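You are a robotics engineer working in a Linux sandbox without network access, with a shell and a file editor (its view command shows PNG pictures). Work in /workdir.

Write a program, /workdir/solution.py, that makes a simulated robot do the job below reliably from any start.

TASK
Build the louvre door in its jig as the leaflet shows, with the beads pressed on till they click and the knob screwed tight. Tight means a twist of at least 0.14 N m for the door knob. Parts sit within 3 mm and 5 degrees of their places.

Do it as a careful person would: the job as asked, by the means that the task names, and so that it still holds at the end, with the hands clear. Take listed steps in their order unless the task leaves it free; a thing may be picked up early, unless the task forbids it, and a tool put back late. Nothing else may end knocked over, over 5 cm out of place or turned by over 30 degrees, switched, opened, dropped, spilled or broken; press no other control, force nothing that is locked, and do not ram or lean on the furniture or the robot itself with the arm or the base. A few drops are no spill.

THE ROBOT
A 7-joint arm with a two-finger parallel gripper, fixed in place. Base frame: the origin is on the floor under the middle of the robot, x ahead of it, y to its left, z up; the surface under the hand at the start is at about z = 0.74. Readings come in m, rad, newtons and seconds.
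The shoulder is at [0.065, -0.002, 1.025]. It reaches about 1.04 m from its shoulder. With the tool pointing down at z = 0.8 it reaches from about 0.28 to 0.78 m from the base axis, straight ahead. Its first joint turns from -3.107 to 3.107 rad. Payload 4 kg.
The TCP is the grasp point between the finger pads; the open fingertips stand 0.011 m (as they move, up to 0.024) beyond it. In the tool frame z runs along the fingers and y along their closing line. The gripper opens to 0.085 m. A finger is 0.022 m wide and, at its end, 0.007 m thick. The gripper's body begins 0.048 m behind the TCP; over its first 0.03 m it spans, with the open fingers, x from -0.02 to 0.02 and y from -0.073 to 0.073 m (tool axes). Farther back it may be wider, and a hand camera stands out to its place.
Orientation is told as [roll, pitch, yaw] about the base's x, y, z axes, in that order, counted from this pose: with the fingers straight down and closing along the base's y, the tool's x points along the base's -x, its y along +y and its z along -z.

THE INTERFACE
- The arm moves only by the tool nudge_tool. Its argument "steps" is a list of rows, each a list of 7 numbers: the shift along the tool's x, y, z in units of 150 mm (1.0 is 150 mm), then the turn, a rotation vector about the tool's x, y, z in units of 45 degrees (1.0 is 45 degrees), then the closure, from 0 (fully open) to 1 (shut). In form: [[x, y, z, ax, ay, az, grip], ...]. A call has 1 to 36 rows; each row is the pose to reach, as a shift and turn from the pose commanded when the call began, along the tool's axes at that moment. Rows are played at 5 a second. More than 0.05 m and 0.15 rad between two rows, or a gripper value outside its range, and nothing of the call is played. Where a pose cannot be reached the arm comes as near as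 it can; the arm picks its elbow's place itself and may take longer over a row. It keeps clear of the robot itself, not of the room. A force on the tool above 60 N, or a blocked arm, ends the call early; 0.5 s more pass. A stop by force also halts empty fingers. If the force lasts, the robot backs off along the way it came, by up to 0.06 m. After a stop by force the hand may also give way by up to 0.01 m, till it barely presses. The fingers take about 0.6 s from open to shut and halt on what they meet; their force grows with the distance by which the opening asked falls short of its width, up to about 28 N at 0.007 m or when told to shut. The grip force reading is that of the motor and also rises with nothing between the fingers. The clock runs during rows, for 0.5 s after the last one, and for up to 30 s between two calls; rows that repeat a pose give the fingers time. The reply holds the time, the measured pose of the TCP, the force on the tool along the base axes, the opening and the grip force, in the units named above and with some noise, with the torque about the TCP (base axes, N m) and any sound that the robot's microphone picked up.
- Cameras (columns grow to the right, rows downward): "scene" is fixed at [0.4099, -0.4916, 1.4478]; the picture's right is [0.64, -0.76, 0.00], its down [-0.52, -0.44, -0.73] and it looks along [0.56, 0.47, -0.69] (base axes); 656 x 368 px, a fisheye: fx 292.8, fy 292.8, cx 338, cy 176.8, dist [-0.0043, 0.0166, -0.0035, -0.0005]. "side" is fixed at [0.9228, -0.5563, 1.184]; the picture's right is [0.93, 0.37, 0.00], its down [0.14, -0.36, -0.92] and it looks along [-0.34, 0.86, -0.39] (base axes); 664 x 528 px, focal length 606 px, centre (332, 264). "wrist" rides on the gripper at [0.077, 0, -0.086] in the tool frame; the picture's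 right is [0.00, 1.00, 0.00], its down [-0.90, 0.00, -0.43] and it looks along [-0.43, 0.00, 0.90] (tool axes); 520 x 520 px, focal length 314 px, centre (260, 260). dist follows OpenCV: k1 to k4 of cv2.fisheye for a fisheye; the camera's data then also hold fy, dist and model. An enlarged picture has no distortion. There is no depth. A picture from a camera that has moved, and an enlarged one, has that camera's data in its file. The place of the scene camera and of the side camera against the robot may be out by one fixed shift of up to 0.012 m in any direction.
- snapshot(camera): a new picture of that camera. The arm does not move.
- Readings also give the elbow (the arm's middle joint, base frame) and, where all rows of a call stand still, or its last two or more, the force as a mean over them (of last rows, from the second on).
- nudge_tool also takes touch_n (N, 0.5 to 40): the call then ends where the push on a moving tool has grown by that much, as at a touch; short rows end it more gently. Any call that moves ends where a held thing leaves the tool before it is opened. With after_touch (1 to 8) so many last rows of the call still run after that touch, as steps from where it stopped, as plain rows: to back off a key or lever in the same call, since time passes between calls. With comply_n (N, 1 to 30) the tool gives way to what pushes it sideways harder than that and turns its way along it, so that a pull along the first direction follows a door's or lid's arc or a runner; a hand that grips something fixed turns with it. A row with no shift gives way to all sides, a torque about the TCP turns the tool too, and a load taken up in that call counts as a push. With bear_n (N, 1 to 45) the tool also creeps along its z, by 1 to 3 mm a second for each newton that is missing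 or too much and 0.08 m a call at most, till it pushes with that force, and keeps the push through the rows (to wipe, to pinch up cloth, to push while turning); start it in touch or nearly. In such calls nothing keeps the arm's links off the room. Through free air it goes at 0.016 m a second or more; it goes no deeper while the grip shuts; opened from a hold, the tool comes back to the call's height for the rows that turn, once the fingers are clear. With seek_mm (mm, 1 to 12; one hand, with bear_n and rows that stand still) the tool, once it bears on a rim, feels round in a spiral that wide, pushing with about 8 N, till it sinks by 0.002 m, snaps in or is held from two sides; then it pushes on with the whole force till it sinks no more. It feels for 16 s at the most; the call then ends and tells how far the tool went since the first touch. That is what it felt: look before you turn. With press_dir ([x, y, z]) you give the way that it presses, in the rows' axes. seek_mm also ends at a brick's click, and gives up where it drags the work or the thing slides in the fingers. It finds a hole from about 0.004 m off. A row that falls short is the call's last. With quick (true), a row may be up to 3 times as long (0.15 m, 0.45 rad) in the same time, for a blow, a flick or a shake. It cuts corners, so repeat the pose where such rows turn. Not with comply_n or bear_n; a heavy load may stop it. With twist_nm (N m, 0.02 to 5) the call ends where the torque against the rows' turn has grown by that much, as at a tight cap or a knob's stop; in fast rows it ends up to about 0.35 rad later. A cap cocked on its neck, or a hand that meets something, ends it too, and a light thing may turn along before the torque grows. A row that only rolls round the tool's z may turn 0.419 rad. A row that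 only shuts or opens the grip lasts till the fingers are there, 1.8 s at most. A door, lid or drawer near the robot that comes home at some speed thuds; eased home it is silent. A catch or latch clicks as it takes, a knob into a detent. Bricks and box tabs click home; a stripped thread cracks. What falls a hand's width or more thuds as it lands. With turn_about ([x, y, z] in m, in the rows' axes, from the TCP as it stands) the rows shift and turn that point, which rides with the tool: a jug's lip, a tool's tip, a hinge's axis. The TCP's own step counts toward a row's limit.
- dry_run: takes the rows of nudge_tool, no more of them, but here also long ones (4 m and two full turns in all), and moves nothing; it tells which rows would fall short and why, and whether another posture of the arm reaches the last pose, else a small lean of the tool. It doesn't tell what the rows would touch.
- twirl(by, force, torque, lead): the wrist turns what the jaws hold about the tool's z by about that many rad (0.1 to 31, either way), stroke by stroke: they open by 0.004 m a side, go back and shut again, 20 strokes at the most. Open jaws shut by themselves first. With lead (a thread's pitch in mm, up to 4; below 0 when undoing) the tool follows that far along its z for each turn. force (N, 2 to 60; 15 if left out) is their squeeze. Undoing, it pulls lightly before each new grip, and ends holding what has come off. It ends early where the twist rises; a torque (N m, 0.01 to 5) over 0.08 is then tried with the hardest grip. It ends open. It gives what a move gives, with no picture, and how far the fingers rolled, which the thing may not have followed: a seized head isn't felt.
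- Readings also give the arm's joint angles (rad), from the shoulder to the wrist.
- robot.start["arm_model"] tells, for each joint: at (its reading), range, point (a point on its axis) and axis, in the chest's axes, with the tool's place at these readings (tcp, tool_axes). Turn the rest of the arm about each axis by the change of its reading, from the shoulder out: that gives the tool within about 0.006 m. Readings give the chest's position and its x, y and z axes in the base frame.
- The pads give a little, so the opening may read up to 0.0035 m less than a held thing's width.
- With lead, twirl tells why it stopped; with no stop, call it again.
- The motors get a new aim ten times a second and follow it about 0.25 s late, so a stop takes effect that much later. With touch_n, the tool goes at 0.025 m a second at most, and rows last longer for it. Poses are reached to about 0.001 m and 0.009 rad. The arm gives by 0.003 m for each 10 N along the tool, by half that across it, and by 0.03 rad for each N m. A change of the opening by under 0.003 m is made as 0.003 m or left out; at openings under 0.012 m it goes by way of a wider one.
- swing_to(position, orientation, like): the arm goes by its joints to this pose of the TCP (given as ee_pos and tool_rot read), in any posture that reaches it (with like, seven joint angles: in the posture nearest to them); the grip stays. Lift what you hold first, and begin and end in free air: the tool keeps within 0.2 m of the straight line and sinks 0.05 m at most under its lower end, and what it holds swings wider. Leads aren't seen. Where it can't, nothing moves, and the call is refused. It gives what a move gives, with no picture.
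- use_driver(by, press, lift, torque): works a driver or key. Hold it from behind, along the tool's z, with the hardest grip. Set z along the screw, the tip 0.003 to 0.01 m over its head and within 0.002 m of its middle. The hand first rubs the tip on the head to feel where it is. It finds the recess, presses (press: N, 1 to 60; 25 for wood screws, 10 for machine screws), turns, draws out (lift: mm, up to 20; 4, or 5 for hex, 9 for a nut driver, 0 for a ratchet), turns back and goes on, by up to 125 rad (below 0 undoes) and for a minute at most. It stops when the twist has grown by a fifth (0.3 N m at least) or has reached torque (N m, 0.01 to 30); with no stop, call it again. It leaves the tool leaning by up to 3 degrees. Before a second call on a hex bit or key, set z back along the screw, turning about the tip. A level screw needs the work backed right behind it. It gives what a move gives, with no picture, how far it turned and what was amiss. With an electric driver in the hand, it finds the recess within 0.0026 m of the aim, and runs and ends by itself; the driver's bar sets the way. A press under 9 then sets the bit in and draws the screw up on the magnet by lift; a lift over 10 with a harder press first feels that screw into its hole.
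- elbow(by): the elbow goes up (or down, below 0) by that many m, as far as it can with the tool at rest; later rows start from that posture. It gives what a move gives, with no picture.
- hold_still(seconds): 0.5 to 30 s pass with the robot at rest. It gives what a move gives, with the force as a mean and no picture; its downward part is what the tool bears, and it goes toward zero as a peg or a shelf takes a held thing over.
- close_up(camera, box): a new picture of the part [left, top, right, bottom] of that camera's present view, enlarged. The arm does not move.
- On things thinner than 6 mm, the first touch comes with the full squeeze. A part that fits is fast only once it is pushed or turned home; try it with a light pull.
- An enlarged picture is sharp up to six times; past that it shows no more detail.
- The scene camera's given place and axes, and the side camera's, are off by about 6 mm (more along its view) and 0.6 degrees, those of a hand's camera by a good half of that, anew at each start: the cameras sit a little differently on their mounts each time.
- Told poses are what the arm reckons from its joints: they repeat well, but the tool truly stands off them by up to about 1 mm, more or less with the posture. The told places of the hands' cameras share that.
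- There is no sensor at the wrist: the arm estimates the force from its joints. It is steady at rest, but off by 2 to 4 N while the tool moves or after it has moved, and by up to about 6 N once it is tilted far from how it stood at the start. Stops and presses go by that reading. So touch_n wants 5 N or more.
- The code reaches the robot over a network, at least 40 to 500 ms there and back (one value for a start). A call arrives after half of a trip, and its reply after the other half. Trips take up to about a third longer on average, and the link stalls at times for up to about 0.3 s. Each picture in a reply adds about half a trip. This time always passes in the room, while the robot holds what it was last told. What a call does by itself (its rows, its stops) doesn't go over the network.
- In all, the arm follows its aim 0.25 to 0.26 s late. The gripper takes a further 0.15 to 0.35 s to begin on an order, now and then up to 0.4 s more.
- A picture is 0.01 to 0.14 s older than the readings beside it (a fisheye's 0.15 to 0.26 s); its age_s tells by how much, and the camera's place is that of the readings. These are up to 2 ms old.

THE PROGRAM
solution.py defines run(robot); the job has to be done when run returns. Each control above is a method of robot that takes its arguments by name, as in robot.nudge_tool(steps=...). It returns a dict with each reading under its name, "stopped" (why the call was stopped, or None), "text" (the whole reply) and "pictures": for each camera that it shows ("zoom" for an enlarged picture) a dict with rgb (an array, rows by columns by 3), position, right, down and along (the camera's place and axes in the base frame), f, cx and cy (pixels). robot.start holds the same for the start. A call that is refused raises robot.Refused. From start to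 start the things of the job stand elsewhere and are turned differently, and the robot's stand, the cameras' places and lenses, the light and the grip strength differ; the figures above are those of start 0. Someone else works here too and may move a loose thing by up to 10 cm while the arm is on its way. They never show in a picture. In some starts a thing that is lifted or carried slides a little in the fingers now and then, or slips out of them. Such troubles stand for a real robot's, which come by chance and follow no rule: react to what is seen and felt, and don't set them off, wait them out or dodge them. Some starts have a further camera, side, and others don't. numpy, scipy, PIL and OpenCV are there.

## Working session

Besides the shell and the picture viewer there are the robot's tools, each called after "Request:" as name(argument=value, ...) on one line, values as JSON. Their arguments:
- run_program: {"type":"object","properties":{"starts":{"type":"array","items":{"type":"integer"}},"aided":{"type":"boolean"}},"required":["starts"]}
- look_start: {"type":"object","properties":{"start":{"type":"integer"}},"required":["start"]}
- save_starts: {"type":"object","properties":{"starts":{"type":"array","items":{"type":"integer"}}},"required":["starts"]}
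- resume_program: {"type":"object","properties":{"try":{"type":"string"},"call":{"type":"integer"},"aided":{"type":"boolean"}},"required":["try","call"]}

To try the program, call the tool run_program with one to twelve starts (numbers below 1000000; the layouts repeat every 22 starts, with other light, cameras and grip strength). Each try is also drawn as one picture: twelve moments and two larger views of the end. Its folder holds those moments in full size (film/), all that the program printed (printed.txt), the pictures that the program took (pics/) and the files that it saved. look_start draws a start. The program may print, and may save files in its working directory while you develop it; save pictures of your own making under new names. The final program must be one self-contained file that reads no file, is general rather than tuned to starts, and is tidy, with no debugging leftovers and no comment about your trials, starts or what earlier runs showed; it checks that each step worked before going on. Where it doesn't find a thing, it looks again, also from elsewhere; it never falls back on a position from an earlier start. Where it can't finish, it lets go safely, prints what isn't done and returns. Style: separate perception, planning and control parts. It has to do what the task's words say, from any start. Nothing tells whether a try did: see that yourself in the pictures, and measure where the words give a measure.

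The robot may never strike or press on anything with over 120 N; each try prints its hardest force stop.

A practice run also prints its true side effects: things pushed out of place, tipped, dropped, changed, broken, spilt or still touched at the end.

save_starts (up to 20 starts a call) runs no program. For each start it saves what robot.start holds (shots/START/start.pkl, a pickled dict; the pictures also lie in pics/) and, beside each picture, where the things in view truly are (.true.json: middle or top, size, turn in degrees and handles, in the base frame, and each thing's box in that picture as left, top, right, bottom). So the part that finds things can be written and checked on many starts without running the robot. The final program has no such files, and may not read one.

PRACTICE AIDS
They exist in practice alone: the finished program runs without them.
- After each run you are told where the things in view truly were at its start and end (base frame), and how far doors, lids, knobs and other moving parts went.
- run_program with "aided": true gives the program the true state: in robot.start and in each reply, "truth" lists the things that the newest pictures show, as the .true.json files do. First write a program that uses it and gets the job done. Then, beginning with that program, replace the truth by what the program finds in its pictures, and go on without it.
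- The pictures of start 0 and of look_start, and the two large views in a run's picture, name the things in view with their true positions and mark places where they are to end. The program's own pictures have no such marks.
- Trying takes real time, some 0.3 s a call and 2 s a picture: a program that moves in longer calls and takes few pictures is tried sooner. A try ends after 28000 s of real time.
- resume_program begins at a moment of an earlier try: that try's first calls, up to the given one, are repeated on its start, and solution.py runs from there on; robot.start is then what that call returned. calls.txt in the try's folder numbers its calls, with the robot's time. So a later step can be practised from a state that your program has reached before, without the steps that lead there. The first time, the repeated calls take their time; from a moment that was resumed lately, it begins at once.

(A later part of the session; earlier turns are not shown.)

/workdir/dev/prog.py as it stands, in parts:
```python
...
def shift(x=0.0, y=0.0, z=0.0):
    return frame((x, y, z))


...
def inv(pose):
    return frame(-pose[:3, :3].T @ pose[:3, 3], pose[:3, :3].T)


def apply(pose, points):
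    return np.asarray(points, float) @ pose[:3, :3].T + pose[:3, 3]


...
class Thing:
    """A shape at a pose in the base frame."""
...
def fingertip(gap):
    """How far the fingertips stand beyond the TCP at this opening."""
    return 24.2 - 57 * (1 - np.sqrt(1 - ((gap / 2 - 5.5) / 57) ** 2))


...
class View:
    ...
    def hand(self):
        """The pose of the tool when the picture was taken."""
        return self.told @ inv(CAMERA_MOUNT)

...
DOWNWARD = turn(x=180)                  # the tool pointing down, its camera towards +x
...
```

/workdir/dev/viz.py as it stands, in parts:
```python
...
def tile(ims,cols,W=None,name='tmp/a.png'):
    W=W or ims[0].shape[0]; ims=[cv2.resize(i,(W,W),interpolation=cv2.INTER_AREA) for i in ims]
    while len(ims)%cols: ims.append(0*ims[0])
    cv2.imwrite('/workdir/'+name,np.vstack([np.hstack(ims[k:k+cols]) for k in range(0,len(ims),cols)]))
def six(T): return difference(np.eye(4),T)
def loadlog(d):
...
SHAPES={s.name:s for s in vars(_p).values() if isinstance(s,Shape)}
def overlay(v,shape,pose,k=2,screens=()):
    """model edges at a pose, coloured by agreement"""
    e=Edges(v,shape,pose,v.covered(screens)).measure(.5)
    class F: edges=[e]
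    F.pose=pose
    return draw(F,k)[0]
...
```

```bash
cd /workdir && grep -A12 "== 3" runs/022_start5/trace.txt | grep -E "view|==" | head -0; sed -n '/== 3/,/== 4/p' runs/022_start5/trace.txt | grep -E "view|!!|fit" | cut -c1-110 | sed -E 's/ +/ /g' | head -14; sed -n '/== 3/,/== 4/p' runs/022_start12/trace.txt | grep -E "view|!!|fit" | cut -c1-110| sed -E 's/ +/ /g'; cat > tmp/sf.py <<'E'
import sys; sys.path.insert(0,'dev')
from viz import *
ims=[]
for a in sys.argv[2:]:
    d,k=a.split(':'); V,X=loadlog(d)
    if k[0]=='v': im=cv2.resize(V[int(k[1:])].rgb[...,::-1],None,fx=2,fy=2); L=[im]
    else:
        _,vs,name,guess,pose,scr=X['fits'][int(k)]; L=[overlay(V[j],SHAPES[name],pose,2,[Thing(SHAPES[n],p) for n,p in scr]) for j in vs]
    for im in L: cv2.putText(im,a[4:],(5,35),0,1.2,(0,255,255),2); ims.append(im)
c=int(sys.argv[1]); tile(ims,c,min(600,1700//c))
E
```

```text
 view 38 q=[-0.7 1.1 -0.2 0.5 0.2 1.2 -0.1]
 fit75 rail v[38] d=[-0. -0.84 0. 0. -0. 0.45] sup=0.99/0.89 n=208
 view 39 q=[-0.8 1.2 -0.4 0.5 0.3 1.1 1.2]
 fit76 rail v[39] d=[ 0.11 -0.04 -0.37 -0.01 -0.03 0. ] sup=0.98/0.92 n=218
!! the fingers have missed the rail
 view 40 q=[-0.7 1.1 -0.2 0.5 0.2 1.2 -0. ]
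 fit77 rail v[40] d=[ 0.39 -0.11 -0.01 0. 0. 0.57] sup=0.90/0.90 n=181
 view 41 q=[-0.9 1.3 -0.4 0.5 0.2 1. 1.2]
 fit78 rail v[41] d=[ 0.29 -0.03 -0.24 -0.02 -0.02 0.05] sup=0.99/0.92 n=217
!! the fingers have missed the rail
 view 42 q=[-0.7 1. -0.1 0.9 0.1 0.9 -0. ]
 fit79 rail v[42] d=[ 0.74 0.05 -0.02 -0. -0. -0.18] sup=0.98/0.89 n=181
 view 43 q=[-0.9 1.2 -0.4 0.7 0.2 0.7 1.1]
 fit80 rail v[43] d=[ 0.47 -0.11 -0.43 0. -0.01 0.04] sup=0.98/0.91 n=203
 view 28 q=[ 0.2 1.2 -0.2 0.4 0.3 1. -0.1]
 fit32 rail v[28] d=[-0.32 -0.24 -0.01 0. -0. -0.67] sup=0.88/0.62 n=144
 view 29 q=[ 0.2 1.3 -0.2 0.8 0.2 0.2 -0.4]
 fit33 rail v[29] d=[-0.74 -0.22 -1.64 -0. -0.11 -0.02] sup=0.98/0.86 n=207
!! the fingers have missed the rail
 view 30 q=[ 0.2 1.2 -0.3 0.4 0.3 1. -0.1]
 fit34 rail v[30] d=[ 0.83 -0.46 -0.01 -0. -0. -0.11] sup=0.91/0.55 n=140
 view 31 q=[ 0.2 1.1 -0.4 0.4 0.4 1.1 1.5]
 fit35 rail v[31] d=[ 0.4 -2.23 0. 0. -0. -0.6 ] sup=0.95/0.59 n=73
 view 32 q=[ 0.2 1.2 -0.3 0.8 0.5 0.5 0.8]
 fit36 rail v[32] d=[ 0.95 -1.26 -0.01 -0. -0. -0.08] sup=0.95/0.74 n=108
!! no way to take the rail
 view 33 q=[ 0.1 1.2 -0.4 0.8 0.6 0.5 1.3]
 fit37 rail v[33] d=[-6. -2.79 -0.01 -0. -0. -0.82] sup=0.96/0.69 n=94
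!! no way to take the rail
```

```bash
cd /workdir && python3 tmp/sf.py 3 022_start5:76 022_start5:78 022_start12:33 022_start12:v30 022_start14:69 022_start14:v68; python3 - <<'E'
import sys; sys.path.insert(0,'dev')
from viz import *
for d,k in (('022_start5',76),('022_start5',78),('022_start12',33),('022_start14',69)):
    V,X=loadlog(d); _,vs,name,g,p,_=X['fits'][k]; h=V[vs[0]].hand@shift(z=50)
    print(d,'tool in part',six(inv(p)@h@DOWNWARD), 'tip', apply(inv(p)@h,[(0,0,fingertip(42))]), 'z',p[2,3])
E
```

```text
022_start5 tool in part [-28.47   7.98  48.58 -18.11  -9.94   1.34] tip [[-24.65   1.21  27.94]] z 739.6283351040339
022_start5 tool in part [-30.28   8.62  49.74 -19.71 -17.75  -8.74] tip [[-24.28   0.83  30.  ]] z 739.7498003766702
022_start12 tool in part [  39.38   10.69   49.24  -63.52  -37.53 -148.86] tip [[25.68 -0.12 35.76]] z 738.3531229866186
022_start14 tool in part [ 0.02 -2.55 44.57  0.07  0.22 -0.44] tip [[-0.07 -2.52 22.52]] z 755.1257288310321
```

View /workdir/tmp/a.png

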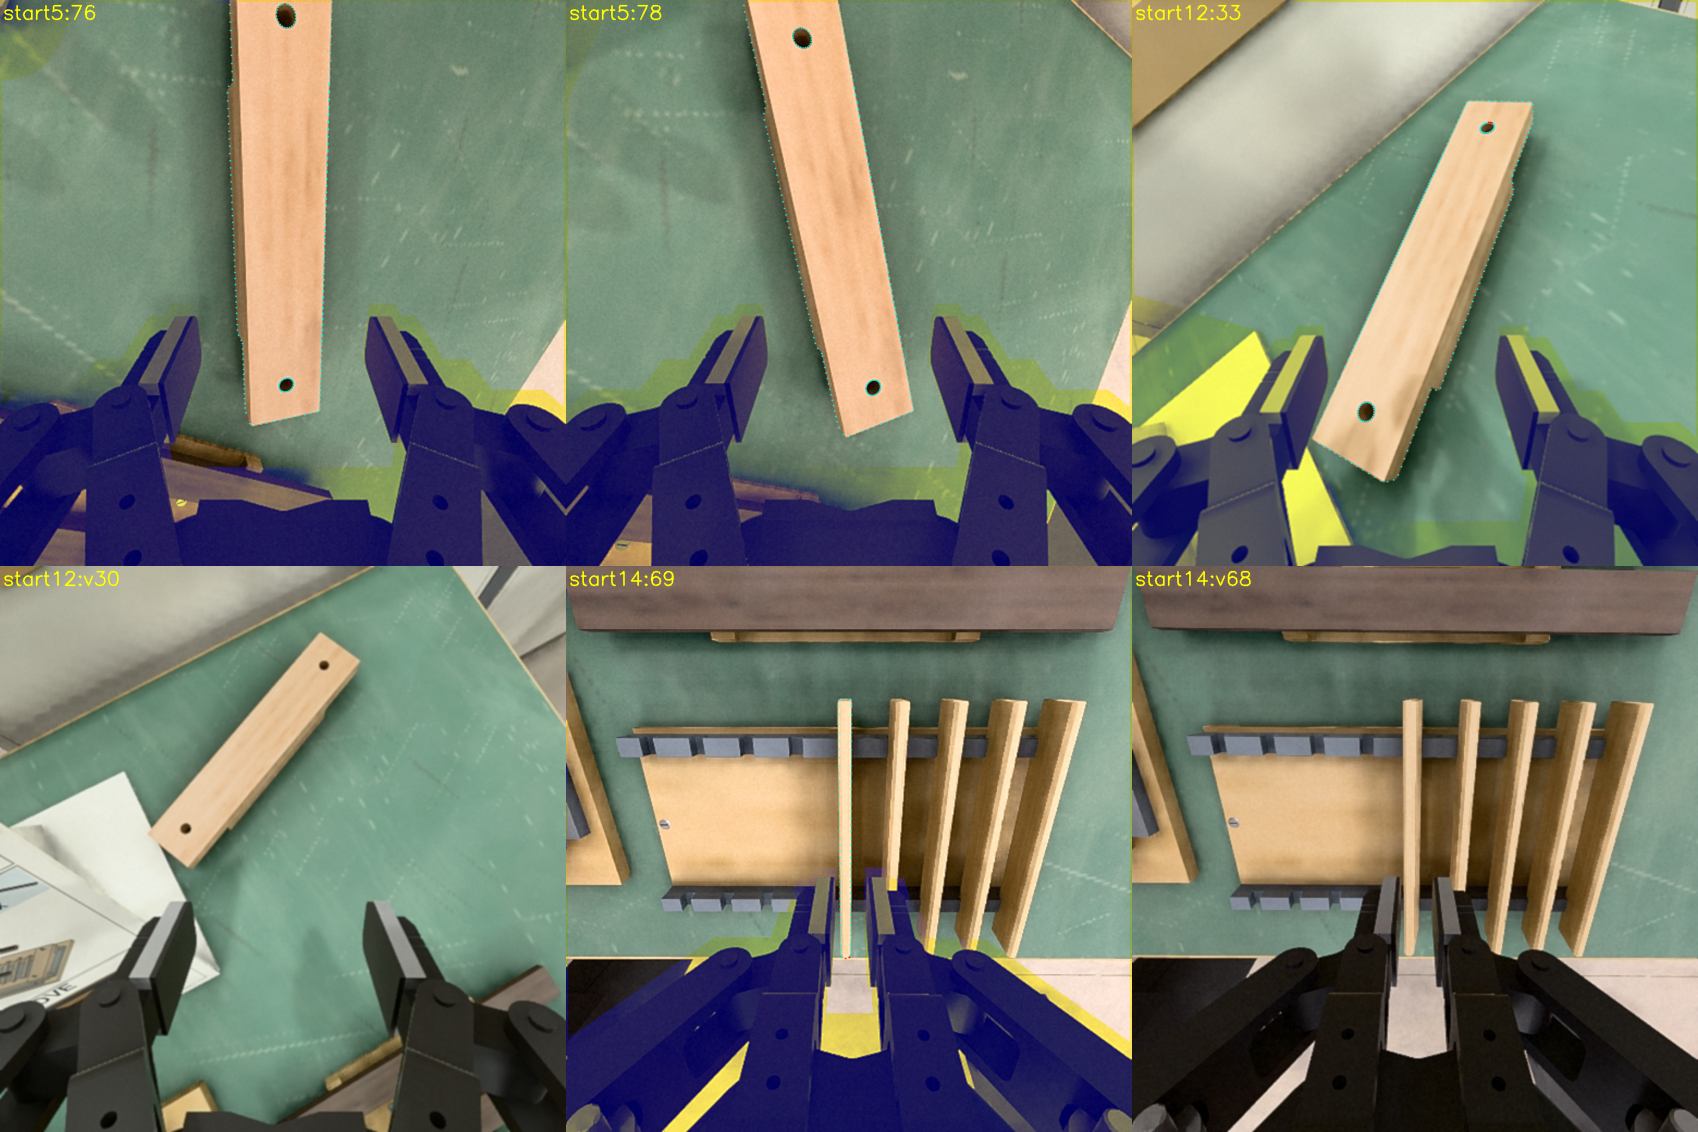

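```bash
cd /workdir && python3 - <<'E'
import sys; sys.path.insert(0,'dev')
from viz import *
V,X=loadlog('022_start14')
for k,(_,vs,name,g,p,_) in enumerate(X['fits']):
    if name=='slat' and p[2,2]>.99 and abs(p[2,3]-755)<3:
        h=V[vs[0]].hand@shift(z=50); print(k,vs,'vs guess',six(inv(g)@h@DOWNWARD),'vs fit',six(inv(p)@h@DOWNWARD)[:3], six(inv(X['J'])@p)[:3])
E
grep -E "#2(6[89]|7[0-9]) " runs/022_start14/trace.txt | sed -E 's/ +/ /g' | cut -c1-140; grep -A3 "fit69 " runs/022_start14/trace.txt | head -0
```

```text
57 [55] vs guess [ 0.68 -0.26 44.56 -0.08 -0.1   0.33] vs fit [ 1.9  -0.78 44.45] [241.07 -94.92   3.39]
60 [58] vs guess [ 0.   -2.68 43.74 -0.05  0.11  0.17] vs fit [ 2.1  -3.16 43.7 ] [267.11 -96.06   3.31]
63 [61] vs guess [-0.3  -2.2  44.68 -0.02  0.36 -0.07] vs fit [ 0.41 -2.43 44.54] [293.35 -94.91   3.4 ]
66 [64] vs guess [ 0.75 -2.55 43.55 -0.04  0.04  0.09] vs fit [ 1.99 -2.81 43.49] [319.33 -95.68   3.32]
69 [67] vs guess [-0.2  -2.16 44.7   0.07  0.22  0.06] vs fit [ 0.02 -2.55 44.57] [345.2  -94.9    3.38]
70 [68] vs guess [ 0.14 -0.46 46.13 -0.28  0.04  0.07] vs fit [ 0.14 -2.55 46.09] [343.1  -94.82   3.41]
73 [71] vs guess [ 0.62 -2.9  44.25  0.15 -0.04  0.24] vs fit [ 0.65 -3.37 44.2 ] [371.17 -94.97   3.29]
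76 [74] vs guess [ 0.05 -2.77 44.15 -0.12  0.11  0.11] vs fit [ 0.41 -2.99 44.03] [397.37 -95.54   3.37]
79 [77] vs guess [ 0.79 -3.01 43.82 -0.   -0.29  0.35] vs fit [ 0.05 -3.52 43.76] [423.08 -94.68   3.3 ]
82 [80] vs guess [ 0.23 -3.02 43.93 -0.12 -0.05  0.21] vs fit [ 0.08 -3.41 43.79] [449.19 -95.52   3.37]
 #268 nudge n=4 F=[ 1.1 -0.2 0.9] gap=12.7 | err=[-0.2 -0.2 -0.2 0.1 0.1 -0.1]
 #269 nudge n=13 F=[-0.1 -0.6 1.4] gap=12.7 | err=[ 0. 0.1 -0.8 0.1 -0.1 -0.2]
 #271 nudge n=11 {'touch_n': 9} F=[-1.2 -0.1 1.6] gap=12.7 | err=[ 0.3 -0.1 -0.5 0.2 0.2 -0. ]
 #272 nudge n=4 F=[-0.3 0.1 5.9] gap=0.0 | err=[ 1.2 1.1 -4.3 -0.3 -0. -0. ]
 #273 nudge n=4 F=[-0.9 -0.1 1. ] gap=12.7 | err=[ 1. 0.9 -4.4 -0.3 -0. -0. ]
 #274 nudge n=7 F=[-1.3 0.2 -0.7] gap=12.7 | err=[-0.2 0. -0.9 -0.3 -0. -0. ]
 #275 nudge n=4 F=[-1.3 0.1 -0.8] gap=12.7 | err=[-0.2 -0.1 -0.6 -0.3 -0. -0. ]
 #276 nudge n=5 F=[-1.4 0.1 -0.8] gap=12.7 | err=[-0.2 -0.1 -0.8 -0.3 -0. -0. ]
 #278 nudge n=12 {'touch_n': 9} F=[-1.5 -0.3 2.1] gap=12.7 | err=[ 0.3 0.1 -0.1 0.3 -0. -0.1]
 #279 nudge n=4 F=[-1. -1.7 3.3] gap=6.4 | err=[ 0.4 0.5 -0.8 -0.1 -0. -0.7]
```

```bash
cd /workdir && ls dev dev/src runs | head -150 && wc -l dev/src/* && cat dev/src/00_head.py dev/src/10_kit.py
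```

```text
dev:
build.py
lib0.py
prog.py
src
sub.py
tails
tr.sh
truth.py
viz.py

dev/src:
00_head.py
10_kit.py
20_perception.py
22_fit.py
24_scene.py
30_planning.py
32_grips.py
40_control.py
50_lookout.py
52_handler.py
54_builder.py

runs:
003_start0
004_start0
005_start1
006_start1
007_start1
008_start0
008_start1
009_start15
009_start18
009_start4
009_start7
010_start1
011_start1
012_start1
013_start1
014_start1
015_start1
016_start1
017_start1
018_start0
018_start1
018_start7
019_start0
019_start1
019_start18
019_start7
020_start1
021_start1
022_start10
022_start11
022_start12
022_start13
022_start14
022_start2
022_start3
022_start4
022_start5
022_start6
022_start8
022_start9
  139 dev/src/00_head.py
   78 dev/src/10_kit.py
  225 dev/src/20_perception.py
  173 dev/src/22_fit.py
   54 dev/src/24_scene.py
  118 dev/src/30_planning.py
  122 dev/src/32_grips.py
  130 dev/src/40_control.py
  103 dev/src/50_lookout.py
  104 dev/src/52_handler.py
  164 dev/src/54_builder.py
 1410 total
"""Builds the louvre door in its jig: stiles, rails, pegs, slats, beads and knob.

Lengths are in millimetres, angles in degrees, forces in newtons and poses are 4 x 4 matrices.
Each part has its x along its length and its z up, and is gripped across its y.
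The jig's x runs to the robot's right, its y away from the robot, and z = 0 is the top of its board.

Sections: geometry, the kit, perception, planning, control, the job.
"""
import itertools
import re

import cv2
import numpy as np
from scipy.ndimage import gaussian_filter1d
from scipy.optimize import least_squares
from scipy.spatial import ConvexHull, cKDTree
from scipy.spatial.transform import Rotation


class Setback(Exception):
    """A step has not worked out."""


class Dropped(Setback):
    """The part has left the hand."""


# ======================================================================================
# Geometry
# ======================================================================================

def frame(position=(0, 0, 0), axes=np.eye(3)):
    pose = np.eye(4)
    pose[:3, :3], pose[:3, 3] = axes, position
    return pose


def shift(x=0.0, y=0.0, z=0.0):
    return frame((x, y, z))


def turn(x=0.0, y=0.0, z=0.0):
    """The rotation with this rotation vector."""
    return frame(axes=Rotation.from_rotvec([x, y, z], degrees=True).as_matrix())


def offset(six):
    return shift(*six[:3]) @ turn(*six[3:])


def difference(start, end):
    """The six numbers for which start @ offset(six) is end."""
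    step = inv(start) @ end
    return np.r_[step[:3, 3], Rotation.from_matrix(step[:3, :3]).as_rotvec(degrees=True)]


def inv(pose):
    return frame(-pose[:3, :3].T @ pose[:3, 3], pose[:3, :3].T)


def apply(pose, points):
    return np.asarray(points, float) @ pose[:3, :3].T + pose[:3, 3]


def norm(vectors):
    return np.linalg.norm(vectors, axis=-1)


def heading(vector):
    return np.degrees(np.arctan2(vector[1], vector[0]))


def wrap(angle, period=360):
    return (angle + period / 2) % period - period / 2


def sin(angle):
    return np.sin(np.radians(angle))


def ramp(values, zero, one):
    return np.clip((values - zero) / (one - zero), 0, 1)


def grid(*axes):
    return np.array(list(itertools.product(*axes)), float)


def span(low, high, step):
    return np.linspace(low, high, int(np.ceil(abs(high - low) / step)) + 1)


def box(x, y, z):
    """Corners of a box; each argument is a (low, high) pair or a half size."""
    return grid(*[(-side, side) if np.isscalar(side) else side for side in (x, y, z)])


def lathe(*profile, centre=(0, 0)):
    """Corners of a round body about z with this profile of (radius, z) pairs."""
    angles = np.radians(np.arange(0, 360, 12))
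    return np.array([(centre[0] + r * np.cos(a), centre[1] + r * np.sin(a), z) for r, z in profile for a in angles])


class Shape:
    """A rigid body made of convex solids, with the round spots and notch edges on its top."""

    def __init__(self, name, solids, spots=(), notches=(), extras=()):
        self.name = name
        self.solids = list(solids)      # these give the outline in a picture
        self.spots = list(spots)        # (centre, radius, +1 if bright or -1 if dark)
        self.notches = list(notches)    # (start, end, direction of the darker side)
        self.pieces = (*solids, *extras)
        self.planes = [np.unique(ConvexHull(piece).equations.round(5), axis=0) for piece in self.pieces]
        corners = np.vstack(self.pieces)
        self.low, self.high = corners.min(0), corners.max(0)
        self.width = self.high[1] - self.low[1]

    def distance(self, points):
        """A lower bound of each point's distance from the body; negative inside."""
        return np.min([(points @ p[:, :3].T + p[:, 3]).max(1) for p in self.planes], axis=0)

    def skin(self, step=15):
        """Points on the boxes round the body's solids."""
        points = []
        for solid in self.pieces:
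            inside = grid(*[span(a, b, step) for a, b in zip(solid.min(0), solid.max(0))])
            points.append(inside[((inside == solid.min(0)) | (inside == solid.max(0))).any(1)])
        return np.vstack(points)


class Thing:
    """A shape at a pose in the base frame."""

    def __init__(self, shape, pose):
        self.shape, self.pose = shape, pose

    @property
    def position(self):
        return self.pose[:3, 3]
# ======================================================================================
# The kit and the hand
# ======================================================================================

TABLE_Z = 740.0
BOARD = 12.0                            # thickness of the jig's board
STILE_Y, RAIL_X = 88.0, 147.0           # middles of the stiles and rails in the jig
SLOT_X = 10.2 + 26.0 * np.arange(-4, 5)  # middles of the slots' mouths along a stile
PIN_X, PIN_Y = 90.0, 9.5                # a bead's pins on a stile, y towards the slots
STUD_Y = -13.0
BEAD_ROLL = 36.0                        # how a bead leans that lies on its pins and on one edge
SLOT_DEPTH = 33.6                       # from a slot's mouth to its bottom, at 45 degrees


def stile_shape(name, side):
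    """A stile with its slots towards `side` (+1 or -1 along y); z = 0 is its underside."""
    spots = [((x, 0, 15), 4.25, -1) for x in (-RAIL_X, RAIL_X)]
    spots += [((x, side * PIN_Y, 30), 2.75, -1) for x in (-PIN_X, PIN_X)]
    notches = []
    for x in SLOT_X:
        notches.append(((x - 5.45, side * 15, 30), (x - 5.45, side * 21, 30), (1, 0, 0)))
        notches.append(((x - 4.5, side * 14, 30), (x + 2, side * 14, 30), (0, side, 0)))
    stud = [lathe((3, 30), (3, 42), centre=(0, STUD_Y))] if side > 0 else []
    return Shape(name, [box(168, 22, (0, 15)), box(126, 22, (0, 30))], spots, notches, stud)


KNOB_STILE = stile_shape('knob stile', 1)
PLAIN_STILE = stile_shape('plain stile', -1)
RAIL = Shape('rail', [box(110, 21, (15, 30)), box(66, 21, (0, 30))],
             spots=[((x, 0, 30), 4.25, -1) for x in (-STILE_Y, STILE_Y)])
PEG = Shape('peg', [lathe((3, 0), (4, 1.5), (4, 40.5), (3, 42))])
SLAT = Shape('slat', [np.vstack([box(73.5, 3, (1.5, 28.5)), box(73.5, 1.5, (0, 30))])])
BEAD = Shape('bead', [box(125, 12, (0, 8))], extras=[lathe((2.5, -7), (2.5, 0), centre=(x, 0)) for x in (-PIN_X, PIN_X)])
KNOB = Shape('knob', [lathe((9, 0), (9, 2), (7.8, 9)), lathe((8, 12), (16, 17.5), (16, 28), (14.8, 29.5), (8, 31.4), (1, 32))])

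JIG = Shape('jig', [box(195, 136.5, (-BOARD, 0))], extras=[box(116, 65.6, (0, 3))],
            spots=[((sx * x, sy * y, 10.1), 3.0, 1)
                   for x, y in ((138.4, 120.4), (178.4, 80.4)) for sx in (-1, 1) for sy in (-1, 1)])
FENCES = Shape('fences', [box(157, (110.4, 129), (0, 10)), box(157, (-129, -110.4), (0, 10)),
                          box((168.4, 187), 99, (0, 10)), box((-187, -168.4), 99, (0, 10))])
RACK = Shape('slat rack', [box(62, 122, (0, 24))])
BLOCK = Shape('peg block', [box(32, 32, (0, 18))])
REST = Shape('bead rest', [box(65, 41, (0, 5)), box((55, 65), 41, (0, 12)), box((-65, -55), 41, (0, 12))])
LEAFLET = Shape('leaflet', [np.vstack([box(212, (0, 190), (0, 4)), box(212, (142, 152), (270, 278))])])
PEG_HOLES = grid((-18, 18), (-18, 18))
RACK_Y = 26.0 * np.arange(-4, 5)

CAMERA_MOUNT = shift(76.7, 0, -86) @ turn(y=-25.5) @ turn(z=90)
FULL_GAP = 85.0


def fingertip(gap):
    """How far the fingertips stand beyond the TCP at this opening."""
    return 24.2 - 57 * (1 - np.sqrt(1 - ((gap / 2 - 5.5) / 57) ** 2))


def finger_solids(gap):
    """Pads, their backing, the links and the palm, in the tool frame."""
    half, tip = gap / 2, fingertip(gap)
    finger = [box(12, (half, half + 8.5), (tip - 38, tip + 1)),
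              box(10, (half + 2, half + 15), (tip - 38, tip - 4)),
              np.vstack([box(18, (half + 1.5, half + 15), (tip - 50, tip - 38)), box(18, (8, 21), (-82, -74))]),
              np.vstack([box(10, (half + 8, half + 35), (tip - 56, tip - 40)), box(10, (50, 75), (-90, -73))])]
    return finger + [solid * (1, -1, 1) for solid in finger] + [box(20, 28, (-80, -50.5))]


def hand_points(gap):
    """Points on the outside of the hand, its camera and the wrist, in the tool frame."""
    half, tip = gap / 2, fingertip(gap)
    pad = grid((-11, -5.5, 0, 5.5, 11), (half, half + 7.5), (tip, tip - 6, tip - 12, tip - 24))
    backing = grid((-9, 0, 9), [half + 14], (tip - 5, tip - 12, tip - 24))
    links = grid((-19, 0, 19), (half + 8, half + 16), [tip - 37])
    elbows = np.vstack([grid((-9, 9), [half + 34], (tip - 41, tip - 52)), grid((-9, 9), [74], (-74, -90))])
    finger = np.vstack([pad, backing, links, elbows])
    boxes = [box(20, 20, (-75, -48)), box((-66, -38), 19, (-110, -64)), box((62, 104), 22, (-110, -72)),
             box((45, 95), 46, (-170, -125))]
    wrist = lathe(*[(47, z) for z in (-90, -130, -170, -220, -270, -320)])[::3]
    return np.vstack([finger, finger * (1, -1, 1), *boxes, wrist])
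```

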